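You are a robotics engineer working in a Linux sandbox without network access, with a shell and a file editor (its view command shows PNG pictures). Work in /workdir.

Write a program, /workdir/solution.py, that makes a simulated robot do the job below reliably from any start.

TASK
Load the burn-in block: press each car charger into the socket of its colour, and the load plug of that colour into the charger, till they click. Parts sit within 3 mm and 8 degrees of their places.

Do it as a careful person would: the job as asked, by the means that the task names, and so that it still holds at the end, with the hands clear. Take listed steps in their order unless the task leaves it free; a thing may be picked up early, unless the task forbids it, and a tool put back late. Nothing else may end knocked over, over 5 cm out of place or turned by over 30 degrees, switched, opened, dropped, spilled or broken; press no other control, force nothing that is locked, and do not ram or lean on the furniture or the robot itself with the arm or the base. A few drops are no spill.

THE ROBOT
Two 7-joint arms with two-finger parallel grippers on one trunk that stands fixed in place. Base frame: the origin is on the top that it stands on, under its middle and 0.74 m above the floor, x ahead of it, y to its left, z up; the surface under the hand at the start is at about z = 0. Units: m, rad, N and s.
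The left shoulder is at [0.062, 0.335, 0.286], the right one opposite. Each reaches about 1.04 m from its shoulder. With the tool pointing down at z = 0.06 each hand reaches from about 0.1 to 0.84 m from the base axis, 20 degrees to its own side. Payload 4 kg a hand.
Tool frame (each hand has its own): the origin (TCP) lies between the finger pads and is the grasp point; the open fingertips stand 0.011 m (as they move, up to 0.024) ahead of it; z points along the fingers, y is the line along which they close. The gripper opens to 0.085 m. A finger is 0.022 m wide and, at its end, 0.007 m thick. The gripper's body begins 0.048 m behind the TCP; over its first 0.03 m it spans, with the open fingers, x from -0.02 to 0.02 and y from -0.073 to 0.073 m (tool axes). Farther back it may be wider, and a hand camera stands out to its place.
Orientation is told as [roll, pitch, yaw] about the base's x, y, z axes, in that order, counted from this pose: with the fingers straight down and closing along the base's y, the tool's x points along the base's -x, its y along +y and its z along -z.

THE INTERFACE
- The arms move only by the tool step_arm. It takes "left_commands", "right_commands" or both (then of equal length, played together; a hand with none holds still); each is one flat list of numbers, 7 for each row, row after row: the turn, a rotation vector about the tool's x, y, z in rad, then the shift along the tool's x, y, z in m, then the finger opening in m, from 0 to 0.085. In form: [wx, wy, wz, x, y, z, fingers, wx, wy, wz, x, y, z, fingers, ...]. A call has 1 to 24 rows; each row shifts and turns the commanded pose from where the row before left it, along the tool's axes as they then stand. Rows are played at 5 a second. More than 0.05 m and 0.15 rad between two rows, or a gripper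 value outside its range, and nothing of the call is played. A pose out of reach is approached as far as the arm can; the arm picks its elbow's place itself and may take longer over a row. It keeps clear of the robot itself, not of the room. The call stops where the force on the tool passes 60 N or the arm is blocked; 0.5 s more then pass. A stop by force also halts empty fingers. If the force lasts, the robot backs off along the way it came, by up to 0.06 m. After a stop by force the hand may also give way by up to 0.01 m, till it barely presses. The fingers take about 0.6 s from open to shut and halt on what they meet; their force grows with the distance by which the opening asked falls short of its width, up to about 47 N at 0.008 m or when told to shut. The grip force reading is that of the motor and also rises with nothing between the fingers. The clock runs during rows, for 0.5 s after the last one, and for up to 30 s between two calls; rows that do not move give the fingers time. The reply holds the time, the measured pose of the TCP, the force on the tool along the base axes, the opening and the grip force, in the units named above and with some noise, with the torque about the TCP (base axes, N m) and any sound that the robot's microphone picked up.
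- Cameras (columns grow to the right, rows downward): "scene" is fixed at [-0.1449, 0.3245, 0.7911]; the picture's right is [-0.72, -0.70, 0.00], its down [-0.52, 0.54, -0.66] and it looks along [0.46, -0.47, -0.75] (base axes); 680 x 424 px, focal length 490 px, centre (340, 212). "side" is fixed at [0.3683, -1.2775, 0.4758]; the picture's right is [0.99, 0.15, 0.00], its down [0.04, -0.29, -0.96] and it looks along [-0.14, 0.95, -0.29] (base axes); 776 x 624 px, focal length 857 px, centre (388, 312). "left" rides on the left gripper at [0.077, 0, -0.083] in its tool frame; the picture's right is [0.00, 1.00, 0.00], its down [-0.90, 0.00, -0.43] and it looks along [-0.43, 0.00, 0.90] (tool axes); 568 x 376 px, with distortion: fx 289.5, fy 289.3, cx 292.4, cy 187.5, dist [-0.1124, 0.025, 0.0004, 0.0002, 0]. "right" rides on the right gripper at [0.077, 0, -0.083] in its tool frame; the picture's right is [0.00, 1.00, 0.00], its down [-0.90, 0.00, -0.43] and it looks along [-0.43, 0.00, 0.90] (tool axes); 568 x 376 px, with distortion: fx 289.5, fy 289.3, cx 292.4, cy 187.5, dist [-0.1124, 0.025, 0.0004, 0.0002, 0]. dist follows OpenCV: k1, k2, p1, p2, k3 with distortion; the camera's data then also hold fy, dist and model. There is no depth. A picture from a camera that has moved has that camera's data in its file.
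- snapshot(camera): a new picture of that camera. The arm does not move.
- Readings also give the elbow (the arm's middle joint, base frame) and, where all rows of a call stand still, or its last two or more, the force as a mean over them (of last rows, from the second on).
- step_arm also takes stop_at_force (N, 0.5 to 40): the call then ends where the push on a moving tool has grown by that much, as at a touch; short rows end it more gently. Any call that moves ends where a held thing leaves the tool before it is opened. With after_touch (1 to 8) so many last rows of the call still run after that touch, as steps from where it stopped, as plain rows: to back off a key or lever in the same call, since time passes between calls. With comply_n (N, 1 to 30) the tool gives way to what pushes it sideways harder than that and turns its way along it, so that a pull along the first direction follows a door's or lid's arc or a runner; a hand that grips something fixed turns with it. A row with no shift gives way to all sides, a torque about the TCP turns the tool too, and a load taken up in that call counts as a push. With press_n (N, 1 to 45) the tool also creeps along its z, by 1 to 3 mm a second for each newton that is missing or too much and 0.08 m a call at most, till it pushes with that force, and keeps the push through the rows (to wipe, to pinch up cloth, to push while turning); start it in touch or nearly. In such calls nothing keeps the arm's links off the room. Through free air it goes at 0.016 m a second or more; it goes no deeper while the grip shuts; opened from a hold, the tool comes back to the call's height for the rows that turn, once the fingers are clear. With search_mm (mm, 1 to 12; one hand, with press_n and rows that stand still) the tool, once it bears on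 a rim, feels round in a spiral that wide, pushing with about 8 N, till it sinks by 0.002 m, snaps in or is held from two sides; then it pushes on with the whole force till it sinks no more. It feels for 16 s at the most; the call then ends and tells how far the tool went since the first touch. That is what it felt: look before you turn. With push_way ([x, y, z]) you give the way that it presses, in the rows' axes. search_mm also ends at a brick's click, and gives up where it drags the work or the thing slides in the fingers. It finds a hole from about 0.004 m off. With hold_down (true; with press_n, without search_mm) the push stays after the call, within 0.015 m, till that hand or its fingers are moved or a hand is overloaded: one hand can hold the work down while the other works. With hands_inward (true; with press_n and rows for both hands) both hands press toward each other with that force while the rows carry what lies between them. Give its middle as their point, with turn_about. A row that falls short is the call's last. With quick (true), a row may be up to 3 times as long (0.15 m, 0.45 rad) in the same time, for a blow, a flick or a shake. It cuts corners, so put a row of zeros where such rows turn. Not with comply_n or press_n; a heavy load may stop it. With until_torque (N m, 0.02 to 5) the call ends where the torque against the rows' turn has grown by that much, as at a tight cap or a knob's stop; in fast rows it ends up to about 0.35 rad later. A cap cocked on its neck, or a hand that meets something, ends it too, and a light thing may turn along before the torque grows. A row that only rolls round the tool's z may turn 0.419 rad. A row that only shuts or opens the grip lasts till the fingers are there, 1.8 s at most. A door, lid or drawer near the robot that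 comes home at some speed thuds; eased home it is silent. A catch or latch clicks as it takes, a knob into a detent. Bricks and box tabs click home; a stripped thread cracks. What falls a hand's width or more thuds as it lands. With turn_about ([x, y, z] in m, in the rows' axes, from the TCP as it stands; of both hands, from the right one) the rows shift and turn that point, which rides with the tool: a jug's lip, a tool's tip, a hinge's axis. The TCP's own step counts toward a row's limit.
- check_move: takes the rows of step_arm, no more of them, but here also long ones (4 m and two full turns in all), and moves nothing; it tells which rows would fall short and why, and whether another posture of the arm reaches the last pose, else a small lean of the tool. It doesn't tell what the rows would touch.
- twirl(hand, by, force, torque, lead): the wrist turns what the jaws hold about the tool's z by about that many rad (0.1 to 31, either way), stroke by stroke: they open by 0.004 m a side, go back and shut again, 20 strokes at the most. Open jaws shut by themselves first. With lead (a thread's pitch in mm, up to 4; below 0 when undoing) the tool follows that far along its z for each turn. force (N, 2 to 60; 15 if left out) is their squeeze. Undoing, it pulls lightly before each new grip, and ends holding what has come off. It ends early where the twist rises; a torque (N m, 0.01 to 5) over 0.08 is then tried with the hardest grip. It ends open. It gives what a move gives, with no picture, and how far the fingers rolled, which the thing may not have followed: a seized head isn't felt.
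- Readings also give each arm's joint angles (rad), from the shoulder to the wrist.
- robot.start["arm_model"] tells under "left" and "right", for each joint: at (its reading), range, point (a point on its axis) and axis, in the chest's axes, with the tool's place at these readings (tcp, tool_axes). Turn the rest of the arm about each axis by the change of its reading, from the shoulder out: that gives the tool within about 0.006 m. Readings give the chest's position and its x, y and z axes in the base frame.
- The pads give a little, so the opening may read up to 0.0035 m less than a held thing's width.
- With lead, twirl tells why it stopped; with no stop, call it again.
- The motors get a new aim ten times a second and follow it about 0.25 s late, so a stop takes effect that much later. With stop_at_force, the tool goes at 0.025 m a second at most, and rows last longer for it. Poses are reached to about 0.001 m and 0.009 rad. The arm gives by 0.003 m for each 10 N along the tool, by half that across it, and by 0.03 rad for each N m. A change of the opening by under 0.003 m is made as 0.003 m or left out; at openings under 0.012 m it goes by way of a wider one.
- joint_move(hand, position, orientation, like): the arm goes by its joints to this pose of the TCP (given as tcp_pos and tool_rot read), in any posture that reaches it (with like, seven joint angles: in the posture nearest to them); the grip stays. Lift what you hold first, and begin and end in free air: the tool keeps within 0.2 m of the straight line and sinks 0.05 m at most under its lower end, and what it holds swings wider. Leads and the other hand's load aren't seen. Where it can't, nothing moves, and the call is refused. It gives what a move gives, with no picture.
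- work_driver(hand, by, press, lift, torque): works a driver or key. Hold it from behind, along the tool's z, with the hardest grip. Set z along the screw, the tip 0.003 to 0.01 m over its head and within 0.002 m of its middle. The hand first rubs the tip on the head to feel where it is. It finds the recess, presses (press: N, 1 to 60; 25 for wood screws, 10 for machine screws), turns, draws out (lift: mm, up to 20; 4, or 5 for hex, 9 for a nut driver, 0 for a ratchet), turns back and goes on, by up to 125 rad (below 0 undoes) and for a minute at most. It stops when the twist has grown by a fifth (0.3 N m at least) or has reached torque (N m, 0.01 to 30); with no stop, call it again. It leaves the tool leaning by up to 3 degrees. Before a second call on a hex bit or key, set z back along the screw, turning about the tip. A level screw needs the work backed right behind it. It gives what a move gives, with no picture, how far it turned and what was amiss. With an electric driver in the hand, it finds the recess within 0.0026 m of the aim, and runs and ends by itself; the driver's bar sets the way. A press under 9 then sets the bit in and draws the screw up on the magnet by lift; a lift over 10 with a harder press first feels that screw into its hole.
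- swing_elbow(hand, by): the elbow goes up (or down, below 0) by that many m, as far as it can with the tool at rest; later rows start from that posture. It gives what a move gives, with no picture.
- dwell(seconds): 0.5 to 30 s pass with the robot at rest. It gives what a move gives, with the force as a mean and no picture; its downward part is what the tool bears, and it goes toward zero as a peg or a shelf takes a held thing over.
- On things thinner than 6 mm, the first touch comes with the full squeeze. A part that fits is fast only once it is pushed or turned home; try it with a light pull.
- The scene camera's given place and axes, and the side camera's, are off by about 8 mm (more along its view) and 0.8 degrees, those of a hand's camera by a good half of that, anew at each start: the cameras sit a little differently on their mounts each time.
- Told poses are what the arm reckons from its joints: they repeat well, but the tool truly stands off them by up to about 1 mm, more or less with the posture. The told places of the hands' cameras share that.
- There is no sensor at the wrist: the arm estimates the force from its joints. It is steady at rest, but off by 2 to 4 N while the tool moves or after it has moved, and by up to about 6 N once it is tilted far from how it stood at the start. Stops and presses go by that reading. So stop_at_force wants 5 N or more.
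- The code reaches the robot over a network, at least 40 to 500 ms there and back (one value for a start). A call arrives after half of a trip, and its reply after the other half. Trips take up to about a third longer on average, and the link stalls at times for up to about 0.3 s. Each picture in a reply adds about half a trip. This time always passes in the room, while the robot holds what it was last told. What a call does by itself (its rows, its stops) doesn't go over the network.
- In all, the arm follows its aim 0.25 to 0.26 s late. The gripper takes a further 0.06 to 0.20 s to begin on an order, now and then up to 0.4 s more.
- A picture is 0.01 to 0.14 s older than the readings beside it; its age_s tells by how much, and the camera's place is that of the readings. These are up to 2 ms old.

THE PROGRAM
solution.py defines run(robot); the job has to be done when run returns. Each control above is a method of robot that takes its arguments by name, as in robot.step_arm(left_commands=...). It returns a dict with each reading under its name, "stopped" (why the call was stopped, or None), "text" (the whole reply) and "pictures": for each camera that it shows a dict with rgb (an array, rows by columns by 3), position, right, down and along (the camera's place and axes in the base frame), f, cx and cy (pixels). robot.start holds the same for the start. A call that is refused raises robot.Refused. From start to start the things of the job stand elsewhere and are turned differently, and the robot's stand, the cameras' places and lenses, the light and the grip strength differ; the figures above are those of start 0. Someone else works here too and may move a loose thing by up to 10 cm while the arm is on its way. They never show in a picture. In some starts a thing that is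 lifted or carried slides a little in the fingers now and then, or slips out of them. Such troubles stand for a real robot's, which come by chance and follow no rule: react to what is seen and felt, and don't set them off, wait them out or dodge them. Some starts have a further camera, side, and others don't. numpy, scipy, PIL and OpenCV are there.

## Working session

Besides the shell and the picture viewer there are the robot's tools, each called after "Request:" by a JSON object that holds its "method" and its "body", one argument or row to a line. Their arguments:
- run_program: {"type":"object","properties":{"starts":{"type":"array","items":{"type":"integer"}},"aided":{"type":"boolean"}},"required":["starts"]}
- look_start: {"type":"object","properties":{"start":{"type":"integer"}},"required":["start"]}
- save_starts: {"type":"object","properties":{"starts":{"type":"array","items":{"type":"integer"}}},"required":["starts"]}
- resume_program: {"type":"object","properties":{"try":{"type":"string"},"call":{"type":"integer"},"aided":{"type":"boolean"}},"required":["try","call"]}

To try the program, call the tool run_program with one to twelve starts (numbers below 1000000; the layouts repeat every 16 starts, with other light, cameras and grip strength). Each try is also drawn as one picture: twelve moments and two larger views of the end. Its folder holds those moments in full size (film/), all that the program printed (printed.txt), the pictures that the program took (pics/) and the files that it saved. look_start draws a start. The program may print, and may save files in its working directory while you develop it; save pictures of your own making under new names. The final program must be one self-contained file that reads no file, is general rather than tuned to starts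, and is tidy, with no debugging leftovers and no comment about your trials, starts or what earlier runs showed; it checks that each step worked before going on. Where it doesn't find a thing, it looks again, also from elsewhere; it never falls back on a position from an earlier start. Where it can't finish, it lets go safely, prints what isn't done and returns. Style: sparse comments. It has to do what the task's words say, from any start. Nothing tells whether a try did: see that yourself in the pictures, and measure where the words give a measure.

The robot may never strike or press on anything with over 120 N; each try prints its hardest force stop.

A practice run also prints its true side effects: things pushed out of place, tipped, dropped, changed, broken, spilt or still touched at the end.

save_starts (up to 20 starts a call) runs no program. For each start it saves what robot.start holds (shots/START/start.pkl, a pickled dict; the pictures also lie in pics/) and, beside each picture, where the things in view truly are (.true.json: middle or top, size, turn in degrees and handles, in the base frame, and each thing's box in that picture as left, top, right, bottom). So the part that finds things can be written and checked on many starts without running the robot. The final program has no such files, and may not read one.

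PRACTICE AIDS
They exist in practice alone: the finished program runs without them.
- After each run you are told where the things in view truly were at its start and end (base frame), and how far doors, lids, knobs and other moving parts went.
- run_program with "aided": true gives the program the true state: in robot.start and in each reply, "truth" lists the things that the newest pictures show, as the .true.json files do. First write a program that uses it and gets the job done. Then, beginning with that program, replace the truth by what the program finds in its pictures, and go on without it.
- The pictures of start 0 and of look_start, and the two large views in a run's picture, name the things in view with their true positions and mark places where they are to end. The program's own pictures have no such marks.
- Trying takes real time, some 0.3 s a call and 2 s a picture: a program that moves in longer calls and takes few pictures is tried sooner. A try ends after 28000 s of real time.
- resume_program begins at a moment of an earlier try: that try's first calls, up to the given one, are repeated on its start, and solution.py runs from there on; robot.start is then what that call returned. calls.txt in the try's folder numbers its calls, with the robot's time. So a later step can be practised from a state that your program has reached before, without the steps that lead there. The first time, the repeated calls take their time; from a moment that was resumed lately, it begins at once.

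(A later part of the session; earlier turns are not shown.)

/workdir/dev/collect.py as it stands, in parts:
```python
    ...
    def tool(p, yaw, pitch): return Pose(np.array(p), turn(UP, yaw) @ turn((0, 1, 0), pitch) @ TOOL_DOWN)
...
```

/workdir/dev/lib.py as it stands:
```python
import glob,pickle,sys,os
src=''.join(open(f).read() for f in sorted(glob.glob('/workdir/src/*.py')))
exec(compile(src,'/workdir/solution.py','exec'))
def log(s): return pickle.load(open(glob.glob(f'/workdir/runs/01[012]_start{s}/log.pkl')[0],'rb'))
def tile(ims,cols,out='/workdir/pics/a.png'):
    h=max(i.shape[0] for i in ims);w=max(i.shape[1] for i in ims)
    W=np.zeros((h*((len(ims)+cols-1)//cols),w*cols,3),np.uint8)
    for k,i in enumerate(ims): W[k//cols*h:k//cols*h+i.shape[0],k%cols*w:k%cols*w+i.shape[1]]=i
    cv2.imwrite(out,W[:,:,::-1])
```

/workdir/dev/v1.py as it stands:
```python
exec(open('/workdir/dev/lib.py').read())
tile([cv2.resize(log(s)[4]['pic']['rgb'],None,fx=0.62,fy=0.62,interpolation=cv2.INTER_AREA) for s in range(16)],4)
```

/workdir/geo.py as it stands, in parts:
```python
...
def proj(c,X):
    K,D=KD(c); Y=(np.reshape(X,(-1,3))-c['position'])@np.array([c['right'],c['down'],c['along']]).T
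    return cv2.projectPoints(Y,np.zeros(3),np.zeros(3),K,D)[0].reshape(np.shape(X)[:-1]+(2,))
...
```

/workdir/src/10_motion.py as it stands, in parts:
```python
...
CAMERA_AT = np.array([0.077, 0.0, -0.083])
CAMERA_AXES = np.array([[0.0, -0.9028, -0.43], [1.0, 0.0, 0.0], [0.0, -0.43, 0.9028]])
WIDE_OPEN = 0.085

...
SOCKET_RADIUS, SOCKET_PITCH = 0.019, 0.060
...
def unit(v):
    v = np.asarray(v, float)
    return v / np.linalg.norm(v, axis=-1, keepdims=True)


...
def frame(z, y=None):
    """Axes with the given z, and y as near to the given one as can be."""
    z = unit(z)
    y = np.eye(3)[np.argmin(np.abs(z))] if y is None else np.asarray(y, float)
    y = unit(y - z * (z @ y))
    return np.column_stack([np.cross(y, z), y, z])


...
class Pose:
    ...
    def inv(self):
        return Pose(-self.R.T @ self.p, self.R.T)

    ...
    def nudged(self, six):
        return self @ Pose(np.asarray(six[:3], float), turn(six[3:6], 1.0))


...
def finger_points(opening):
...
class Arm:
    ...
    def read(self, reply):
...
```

View /workdir/pics/a.png

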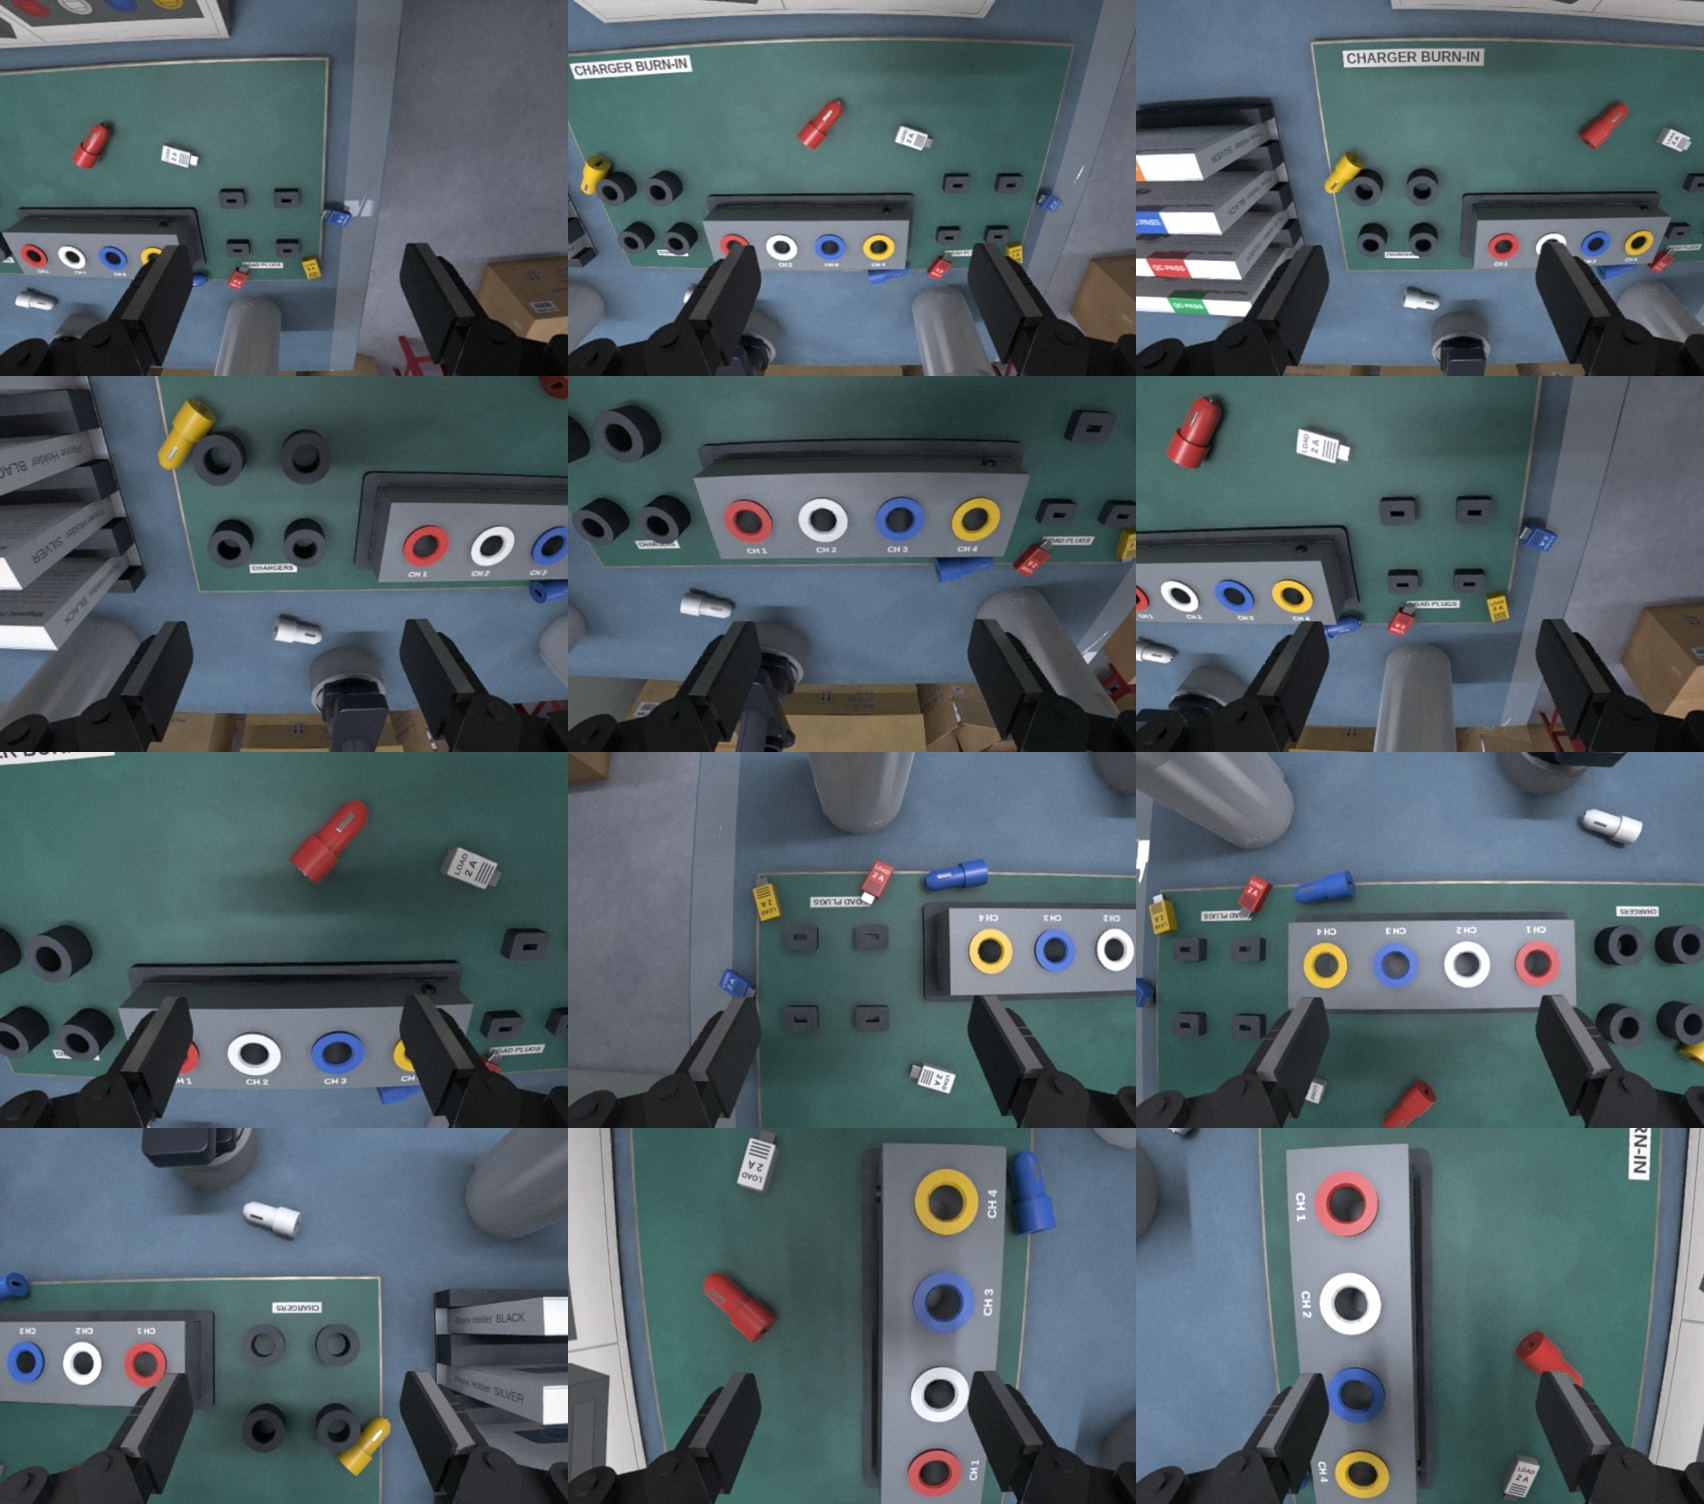

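View /workdir/start0/pics/000_scene.png

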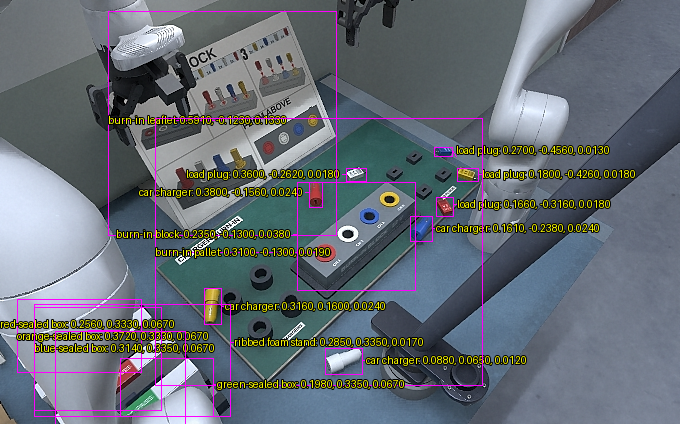

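```bash
cd /workdir && cat > dev/v2.py <<'E'
exec(open('/workdir/dev/lib.py').read())
sys.path.insert(0,'/workdir')
from geo import proj
kind=sys.argv[1]; S=range(int(sys.argv[2]),int(sys.argv[3]))
ims=[]
for s in S:
    n=0
    for i,l in enumerate(log(s)):
        if l['tag']!='survey' and kind in l['tag']['name']:
            u,v=proj(l['pic'],np.array(l['tag']['centre']))
            h=48 if kind=='plug' else 64
            c=cv2.getRectSubPix(l['pic']['rgb'],(2*h,2*h),(float(u),float(v)))
            c=cv2.resize(c,(192,192),interpolation=cv2.INTER_CUBIC)
            cv2.putText(c,f"{s}.{i} t{l['tag']['tilt']} z{l['tag']['centre'][2]*1000:.0f}",(2,12),0,0.42,(255,255,0))
            ims.append(c); n+=1
    ims+=[np.zeros((192,192,3),np.uint8)]*(8-n)
tile(ims,8,sys.argv[4])
E
python3 dev/v2.py plug 0 8 pics/a.png; python3 dev/v2.py plug 8 16 pics/b.png
```

```text
(no output)
```

View /workdir/pics/a.png

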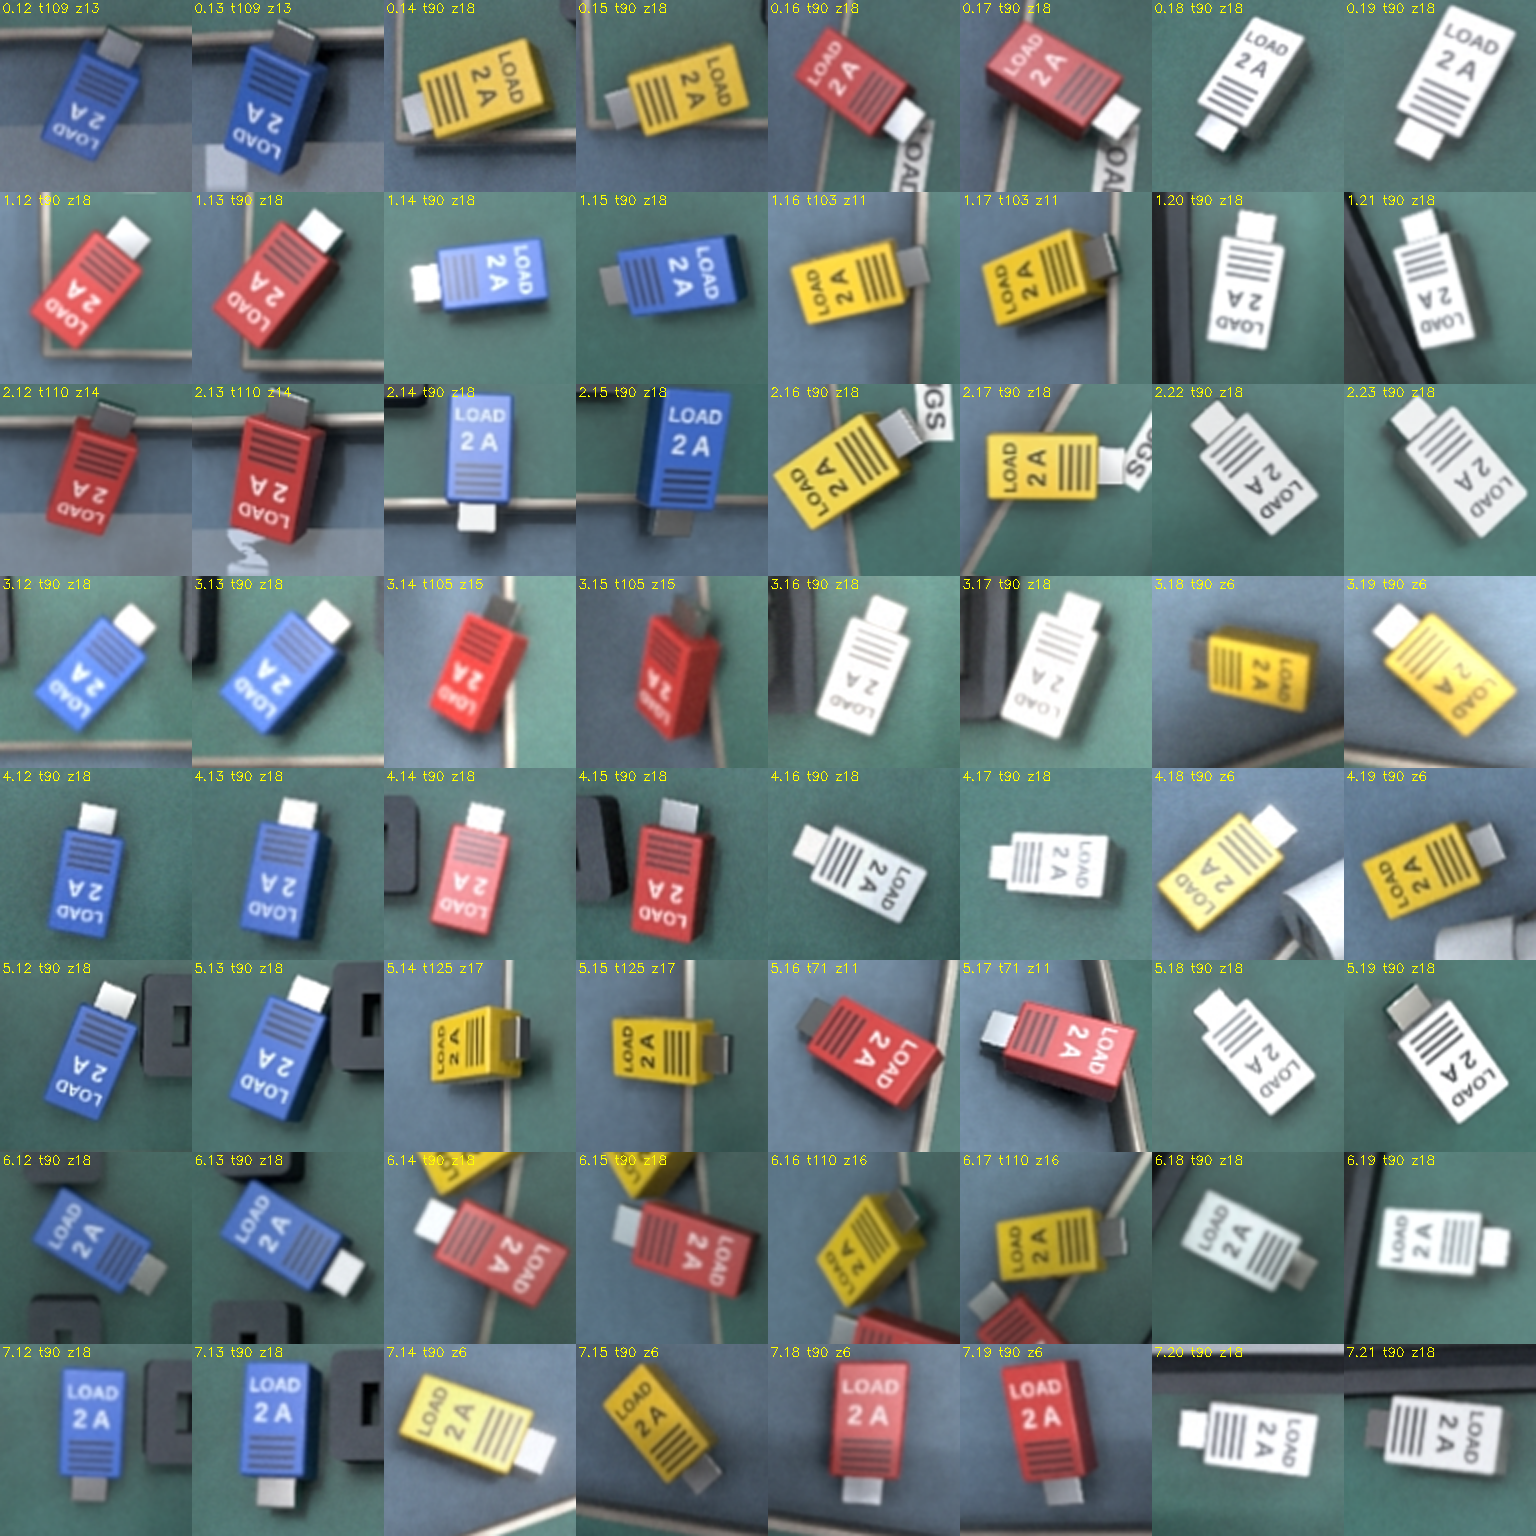

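View /workdir/pics/b.png

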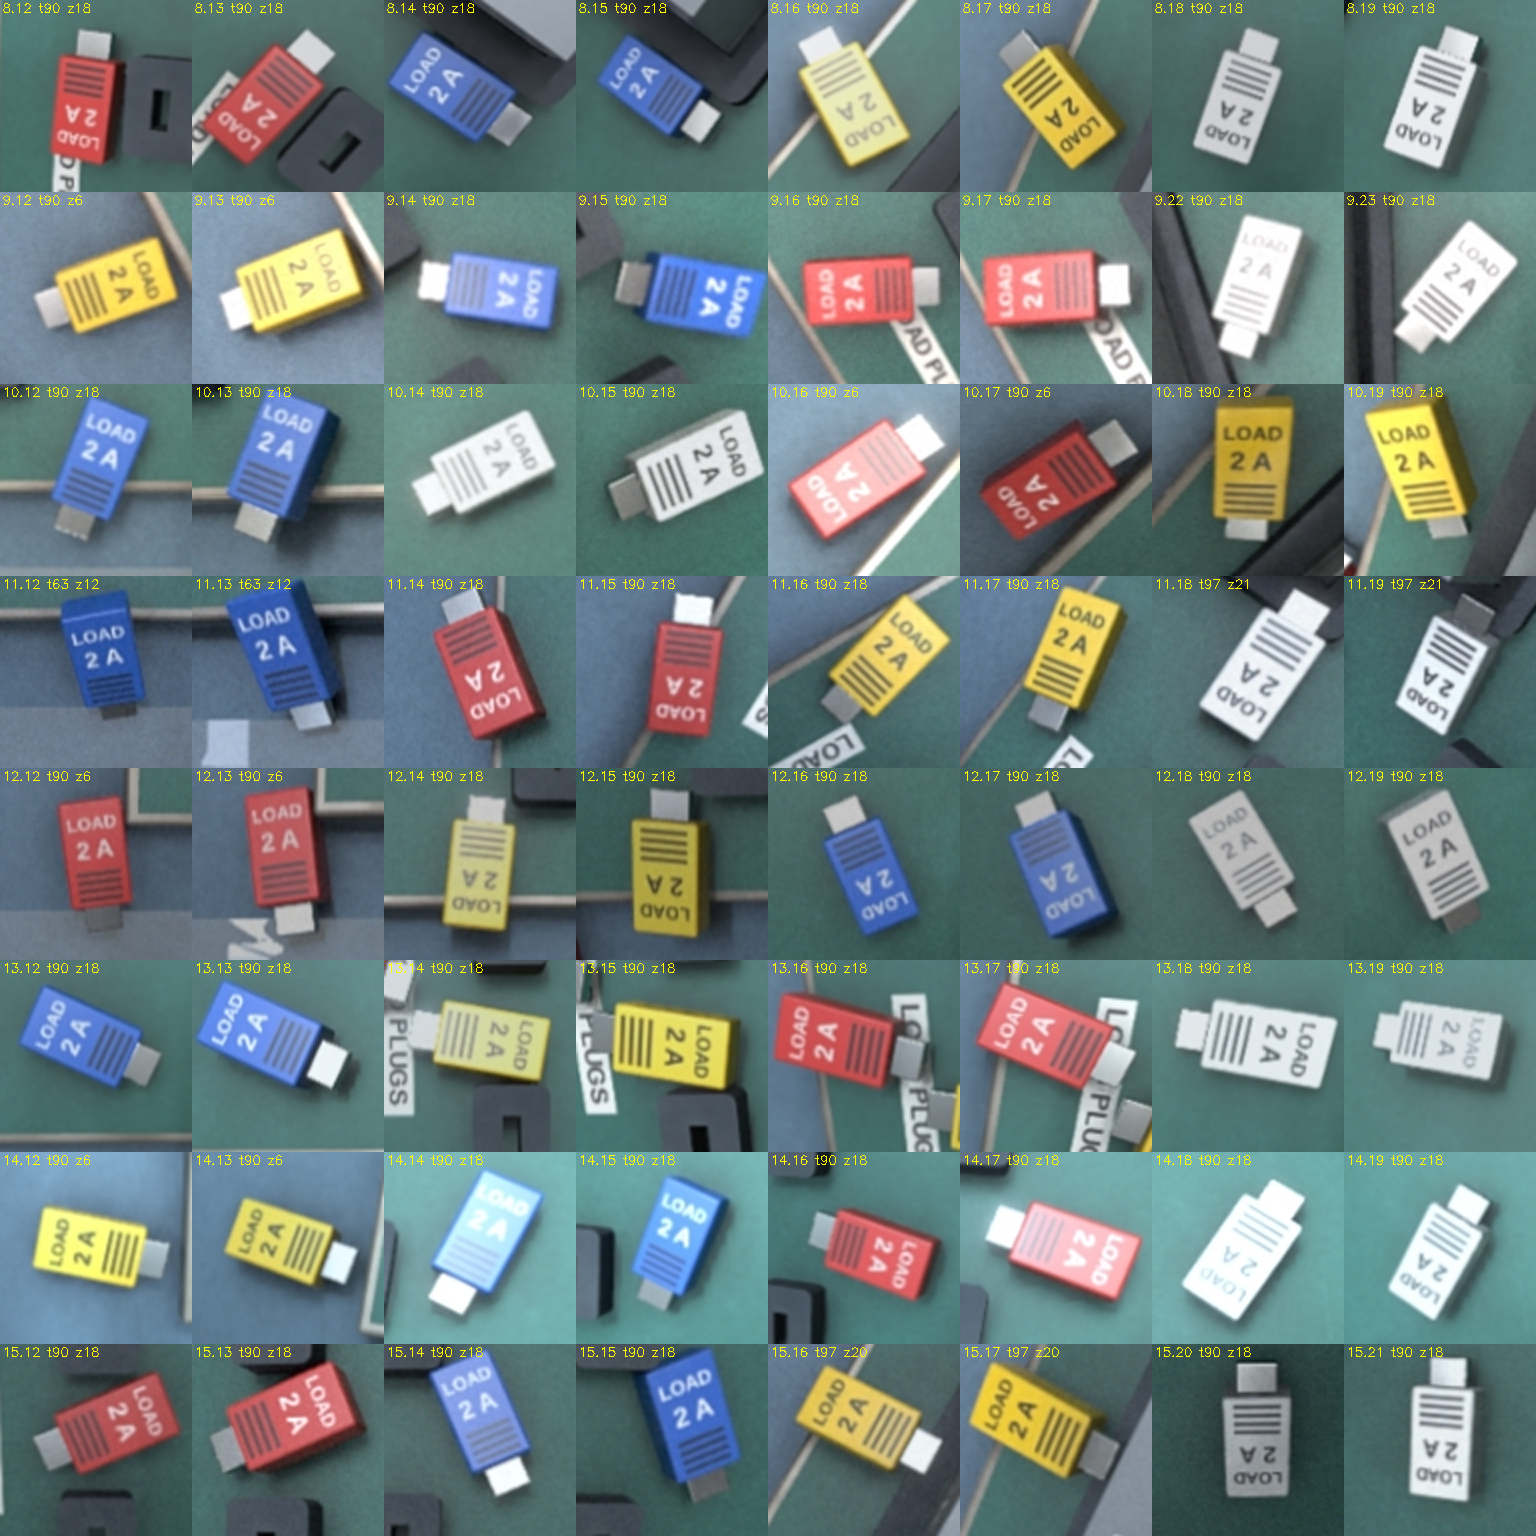

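```bash
cd /workdir && sed -i 's/(192,192)/(160,160)/; s/(192,192,3)/(160,160,3)/' dev/v2.py && python3 dev/v2.py charger 0 8 pics/a.png; python3 dev/v2.py charger 8 16 pics/b.png
```

```text
(no output)
```

View /workdir/pics/a.png

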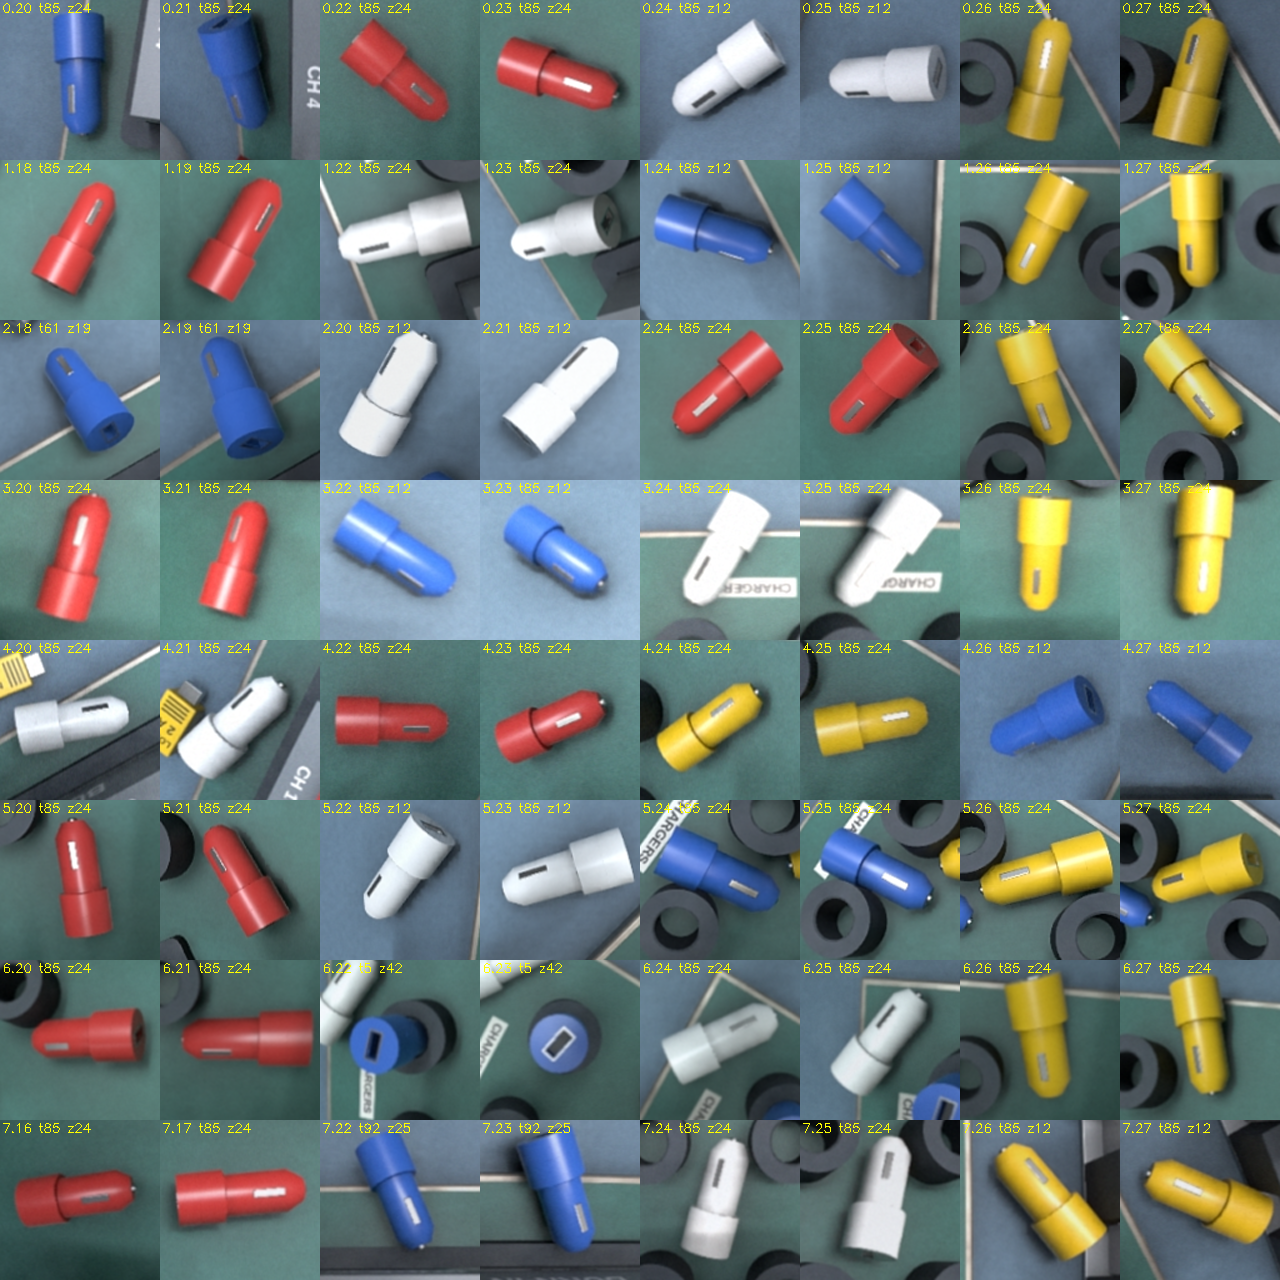

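View /workdir/pics/b.png

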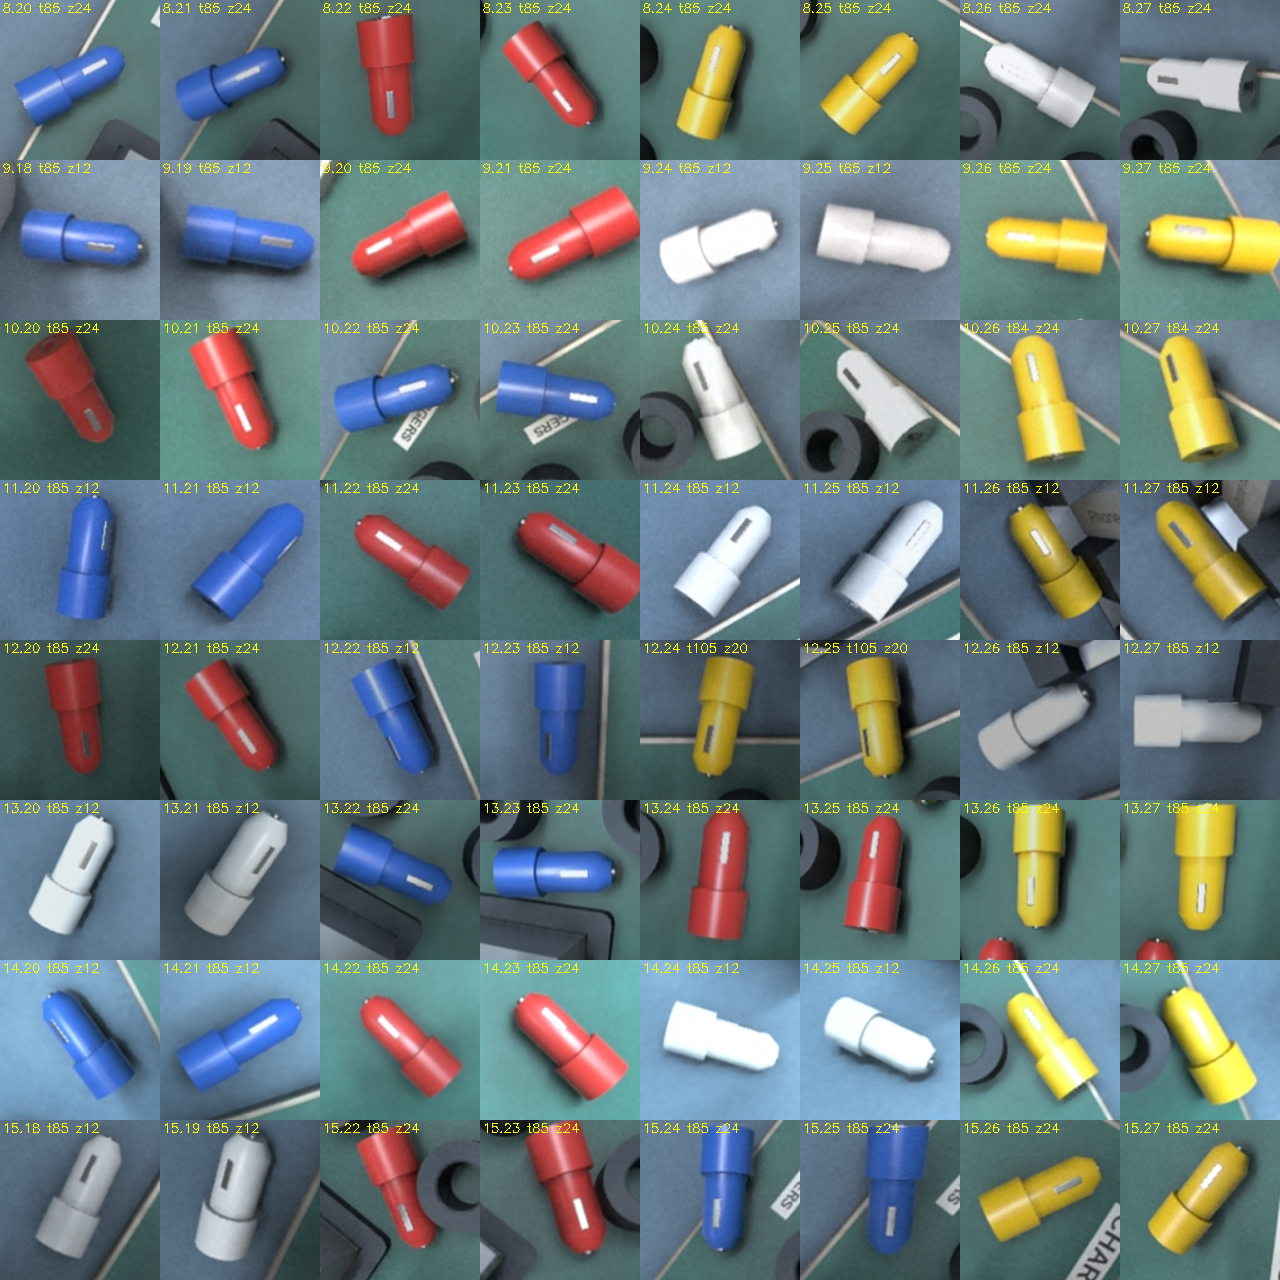

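```bash
cd /workdir && cat > src/20_vision.py <<'E'


# ---------------------------------------------------------------- pictures

class Picture:
    """A hand camera's picture, freed of distortion."""
    MARGIN = 24

    def __init__(self, data, arm):
        self.arm, self.tool = arm, arm.pose
        self.told = Pose(np.array(data["position"], float), frame(data["along"], data["down"]))
        self.focal = np.array([data["f"], data.get("fy", data["f"])], float)
        self.centre = np.array([data["cx"], data["cy"]], float) + self.MARGIN
        height, width = data["rgb"].shape[:2]
        self.size = np.array([width, height]) + 2 * self.MARGIN
        lens, pinhole = ([[self.focal[0], 0, c[0]], [0, self.focal[1], c[1]], [0, 0, 1]]
                         for c in (self.centre - self.MARGIN, self.centre))
        u, v = cv2.initUndistortRectifyMap(np.array(lens), np.array(data.get("dist", [0.0] * 5), float), None,
                                           np.array(pinhole), tuple(self.size.tolist()), cv2.CV_32FC1)
        rgb = cv2.GaussianBlur(np.asarray(data["rgb"], np.float32), (0, 0), 0.6)
        self.rgb = cv2.remap(rgb, u, v, cv2.INTER_CUBIC, borderMode=cv2.BORDER_REPLICATE).clip(1, 255)
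        self.blind = (u < 1) | (v < 1) | (u > width - 2) | (v > height - 2)
        self.fingers = [self.tool(side) for side in np.split(finger_points(arm.width), 2)]
        self.maps = {}

    @property
    def pose(self):
        return self.told @ self.arm.mount

    def pixels(self, points):
        local = self.pose.inv()(points)
        return local[..., :2] / np.maximum(local[..., 2:], 1e-3) * self.focal + self.centre

    def rays(self, pixels):
        flat = (np.asarray(pixels, float) - self.centre) / self.focal
        return unit(np.concatenate([flat, np.ones_like(flat[..., :1])], -1)) @ self.pose.R.T

    def on_level(self, pixels, z):
        rays, eye = self.rays(pixels), self.pose.p
        return eye + rays * (z - eye[2]) / np.minimum(rays[..., 2:], -0.05)

    def likeness(self, colour):
        """How much each pixel looks like that colour, whatever its shading; 1 is a fair threshold."""
        if colour not in self.maps:
            r, g, b = cv2.split(self.rgb)
            top = np.maximum(np.maximum(r, g), b) + 10
            if colour == "red":
                value = (r - g - np.abs(g - b) / 2) / top / 0.25
            elif colour == "yellow":
                value = (np.minimum(r, g) - b - np.maximum(g - r, 0)) / top / 0.3
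            elif colour == "blue":
                value = (b - np.maximum(r, g)) / top / 0.3
            else:
                value = np.minimum(np.minimum(r, g), b) / top / 0.75
            self.maps[colour] = value
        return self.maps[colour]


def fit_circle(points):
    middle = points[:, :2].mean(0)
    flat = points[:, :2] - middle
    fit = np.linalg.lstsq(np.column_stack([2 * flat, np.ones(len(flat))]), (flat ** 2).sum(1), rcond=None)[0]
    radii = np.linalg.norm(flat - fit[:2], axis=1)
    return middle + fit[:2], radii.mean(), radii.std()


def rings_in(picture):
    """The socket rings in view, as colour and outline."""
    found = {}
    for colour in COLOURS:
        value = picture.rgb.min(2) / 150 if colour == "white" else picture.likeness(colour)
        for level in (1.0, 1.25, 1.5, 0.8):
            outlines, tree = cv2.findContours(np.uint8((value > level) & ~picture.blind), cv2.RETR_CCOMP,
                                              cv2.CHAIN_APPROX_NONE)
            for i, outline in enumerate(outlines):
                if tree[0, i, 2] < 0 or len(outline) < 40:
                    continue
                _, radius, spread = fit_circle(picture.on_level(outline[:, 0], RING_Z))
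                if abs(radius - SOCKET_RADIUS) < 0.003 and spread < found.get(colour, (0.0008,))[0]:
                    found[colour] = spread, outline[:, 0]
    return {colour: outline for colour, (_, outline) in found.items()}
E
sed -i 's/^MAT_Z, BLOCK_Z, SOCKET_Z = .*/MAT_Z, BLOCK_Z, RING_Z, SOCKET_Z = 0.012, 0.060, 0.0615, 0.063/; s/^WIDE_OPEN = 0.085/WIDE_OPEN = 0.085\nCOLOURS = ("red", "white", "blue", "yellow")/' src/10_motion.py
cat >> dev/lib.py <<'E'
class FakeArm:
    def __init__(s): s.mount=Pose(np.zeros(3)); s.width=0.085
def pictures(L,arm=None):
    arm=arm or FakeArm(); out=[]
    for l in L:
        d=l['pic']; cam=Pose(np.array(d['position']),frame(d['along'],d['down']))
        arm.pose=cam@Pose(CAMERA_AT,CAMERA_AXES).inv(); arm.width=l['width']
        out.append(Picture(d,arm))
    return arm,out
def true_block(L):
    for l in L:
        for t in l['truth']:
            if t['name']=='burn-in block': return t
E
cat > dev/v3.py <<'E'
exec(open('/workdir/dev/lib.py').read())
OFF=dict(red=.09,white=.03,blue=-.03,yellow=-.09)
def cal(arm,obs,freez=True):
    c0=np.mean([fit_circle(p.on_level(o,RING_Z))[0]-[0,OFF[c]] for p,c,o in obs],0)
    def res(x):
        arm.mount=Pose(np.zeros(3)).nudged(x[:6])
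        r=[]
        for p,c,o in obs:
            m=fit_circle(p.on_level(o,RING_Z+x[9]))[0]
            r+=list((m-x[6:8]-OFF[c]*np.array([-np.sin(x[8]),np.cos(x[8])]))/0.0005)
        return np.r_[r,x[:3]/0.004,x[3:6]/0.008,x[9]/(0.003 if freez else 1e-5)]
    f=least_squares(res,np.r_[np.zeros(6),c0,0,0],loss='soft_l1',x_scale=0.001); res(f.x)
    return f
for s in range(16):
    L=log(s); arm,P=pictures(L)
    R=[rings_in(p) for p in P[:12]]
    t=true_block(L)
    obs=[(p,c,o) for p,r in zip(P,R) for c,o in r.items() if c!='white']
    print(s,' '.join(''.join(c[0] for c in r) or '-' for r in R))
    for fz in (1,0):
        f=cal(arm,obs,fz)
        print('   ',np.round(f.x[:3]*1000,1),np.round(np.degrees(f.x[3:6]),2),'blk err',np.round((f.x[6:8]-t['centre'][:2])*1000,1),'yaw %.2f'%np.degrees(f.x[8]),t['yaw'],'dz %.1f'%(f.x[9]*1000),'rms %.2f max %.2f'%(f.fun[:-7].std()*.5,abs(f.fun[:-7]).max()*.5))
E
time python3 dev/v3.py
```

```text
0 rwb wby rby rw rwby wby wb wby rwby rwb rwby rwby
    [-0.6 -1.8  4.7] [-0.61 -0.24  0.63] blk err [-0.7  0.5] yaw 0.06 -90.0 dz 1.0 rms 0.21 max 0.53
    [-0.6 -2.   5.6] [-0.58 -0.24  0.63] blk err [-0.9  0.5] yaw 0.06 -90.0 dz 0.0 rms 0.23 max 0.50
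1 rwby rwby rwb rwb rwby wby wb wby rwby rwb rwby rwby
    [-0.2  1.  -0.1] [-0.45  0.29 -0.48] blk err [0.3 1.5] yaw 0.03 -90.0 dz 0.8 rms 0.22 max 0.76
    [-0.2  0.8  0.6] [-0.43  0.29 -0.48] blk err [0.1 1.5] yaw 0.03 -90.0 dz 0.0 rms 0.24 max 0.67
2 wby rwby rwby rw rwby wby wb wby rwby w rwby rwby
    [0.9 2.3 5.4] [-0.23 -0.17 -0.23] blk err [-0.6  1.3] yaw 0.14 -90.0 dz 1.0 rms 0.26 max 0.92
    [0.9 2.2 6.3] [-0.21 -0.17 -0.22] blk err [-0.8  1.3] yaw 0.14 -90.0 dz 0.0 rms 0.29 max 1.05
3 ry rwb wb rwb rwby wby wb wy rby rwb rby rwby
    [ 0.7  2.3 -1.8] [-0.37 -0.32  0.3 ] blk err [0.7 0. ] yaw 0.03 -90.0 dz 0.0 rms 0.25 max 0.73
    [ 0.7  2.3 -1.7] [-0.37 -0.32  0.3 ] blk err [0.7 0. ] yaw 0.03 -90.0 dz 0.0 rms 0.25 max 0.72
4 rw rwby wby rwb rwby wby wb wby rwby rwb rby rwby
    [ 2.2  0.6 -6.5] [0.06 0.   0.  ] blk err [-0.4 -0.4] yaw 0.03 -90.0 dz 0.5 rms 0.21 max 0.62
    [ 2.2  0.5 -6. ] [0.07 0.   0.  ] blk err [-0.5 -0.4] yaw 0.03 -90.0 dz 0.0 rms 0.22 max 0.58
5 rwby rwby r rwb rwby wby wb wby rwby rwb rwby rwby
    [-1.3  2.1 -2.2] [-0.03  0.12 -0.19] blk err [-1.1  0.9] yaw -0.02 -90.0 dz 1.0 rms 0.20 max 0.58
    [-1.3  1.9 -1.3] [-0.02  0.11 -0.19] blk err [-1.4  0.9] yaw -0.03 -90.0 dz 0.0 rms 0.23 max 0.70
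6 rwby rwby rwby rwb rwby wby wb wby rwby rwb rwby rwby
    [-2.4  0.5 -1.8] [-0.48  0.06 -0.14] blk err [-0.  -1.2] yaw 0.02 -90.0 dz 0.0 rms 0.29 max 0.75
    [-2.4  0.4 -1.7] [-0.48  0.07 -0.14] blk err [-0.  -1.2] yaw 0.02 -90.0 dz 0.0 rms 0.29 max 0.74
7 rwb wby rby rwb rwby wby wb wby rwby rwb rwby rwby
    [-0.3  0.3  1.6] [-0.21  0.06  0.2 ] blk err [-0.8 -0. ] yaw -0.06 -90.0 dz 0.6 rms 0.23 max 0.69
    [-0.3  0.2  2.1] [-0.2   0.06  0.2 ] blk err [-0.9 -0. ] yaw -0.07 -90.0 dz 0.0 rms 0.24 max 0.73
8 rwby rwby rwby rwb rwby wby wb wby rwby rwb rby rwby
    [ 2.2  2.  -6.1] [ 0.04 -0.15  0.13] blk err [-0.6 -1.2] yaw -0.01 -90.0 dz 0.2 rms 0.21 max 0.49
    [ 2.2  1.9 -6. ] [ 0.04 -0.15  0.13] blk err [-0.6 -1.2] yaw -0.01 -90.0 dz 0.0 rms 0.21 max 0.48
9 rwby rwby rw rw rwby wby wb wby rwby rwb rwby rwby
    [-2.3 -0.6  2.4] [-0.03  0.01  0.09] blk err [ 0.3 -0.5] yaw 0.03 -90.0 dz 0.9 rms 0.24 max 0.94
    [-2.3 -0.7  3.2] [-0.01  0.01  0.09] blk err [ 0.1 -0.5] yaw 0.02 -90.0 dz 0.0 rms 0.26 max 0.81
10 wby rwby rwby rw rwby wby wb wby rwby w rwby rwby
    [1.4 1.2 5. ] [-0.35 -0.15 -0.23] blk err [ 0.6 -0.5] yaw 0.09 -90.0 dz 0.7 rms 0.21 max 0.59
    [1.3 1.1 5.6] [-0.34 -0.15 -0.22] blk err [ 0.5 -0.5] yaw 0.08 -90.0 dz 0.0 rms 0.23 max 0.71
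11 wby rwby rwby rw rwby wby wb wby rwby rwb rwby rwby
    [-3.3  1.2  6.3] [-0.06  0.02 -0.06] blk err [0.6 0.9] yaw 0.02 -90.0 dz 0.3 rms 0.19 max 0.51
    [-3.3  1.1  6.6] [-0.05  0.02 -0.06] blk err [0.6 0.9] yaw 0.02 -90.0 dz 0.0 rms 0.20 max 0.48
12 rwby rwby rwby rwb rwby wby wb wby rwby rwb rwby rwy
    [-2.9 -0.8 -1.1] [ 0.01  0.53 -0.26] blk err [-1.5  0.8] yaw 0.13 -90.0 dz 1.1 rms 0.26 max 1.18
    [-2.8 -1.  -0.1] [ 0.01  0.52 -0.26] blk err [-1.7  0.8] yaw 0.13 -90.0 dz 0.0 rms 0.28 max 1.08
13 wby rwby rwby rw rwby wby wb wby rwby w rwby rwby
    [-0.9  4.6  3.7] [-0.19  0.23  0.27] blk err [-0.5 -1.4] yaw 0.01 -90.0 dz 1.6 rms 0.14 max 0.38
    [-0.9  4.3  5.1] [-0.16  0.23  0.28] blk err [-0.8 -1.4] yaw 0.01 -90.0 dz 0.0 rms 0.21 max 0.51
14 rwy rwby rwb rwb rwby wby wb w rwby rwb rwby rwy
    [-3.   0.3 -3.4] [0.17 0.18 0.19] blk err [-0.4  0.2] yaw -0.03 -90.0 dz 0.2 rms 0.24 max 0.72
    [-3.   0.2 -3.2] [0.18 0.18 0.19] blk err [-0.4  0.2] yaw -0.03 -90.0 dz 0.0 rms 0.25 max 0.76
15 wby rwby rwby rw rwby wby wb by rwby rw rwby rwby
    [-3.   1.2  7.5] [-0.12  0.08 -0.17] blk err [-1.   0.7] yaw 0.02 -90.0 dz 1.1 rms 0.24 max 0.55
    [-3.   1.   8.4] [-0.1   0.08 -0.17] blk err [-1.2  0.7] yaw 0.01 -90.0 dz 0.0 rms 0.26 max 0.69
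real	0m17.931s
user	0m17.338s
sys	0m1.330s
```

```bash
cd /workdir
cat > dev/v4.py <<'E'
exec(open('/workdir/dev/lib.py').read())
ims=[]
for s,i in ((0,4),(3,8),(14,8),(12,4),(14,3),(9,9)):
    arm,P=pictures([log(s)[i]]); p=P[0]
    w=np.uint8(np.clip((p.likeness('white')-0.6)*380,0,255))
    b=np.uint8(np.clip(p.likeness('blue')*128,0,255))
    ims+=[np.uint8(p.rgb),np.dstack([w]*3),np.dstack([np.uint8(np.clip(p.likeness('red')*128,0,255)),np.uint8(np.clip(p.likeness('yellow')*128,0,255)),b])]
tile([cv2.resize(i,None,fx=.7,fy=.7,interpolation=cv2.INTER_AREA) for i in ims],3)
E
python3 dev/v4.py
```

```text
(no output)
```

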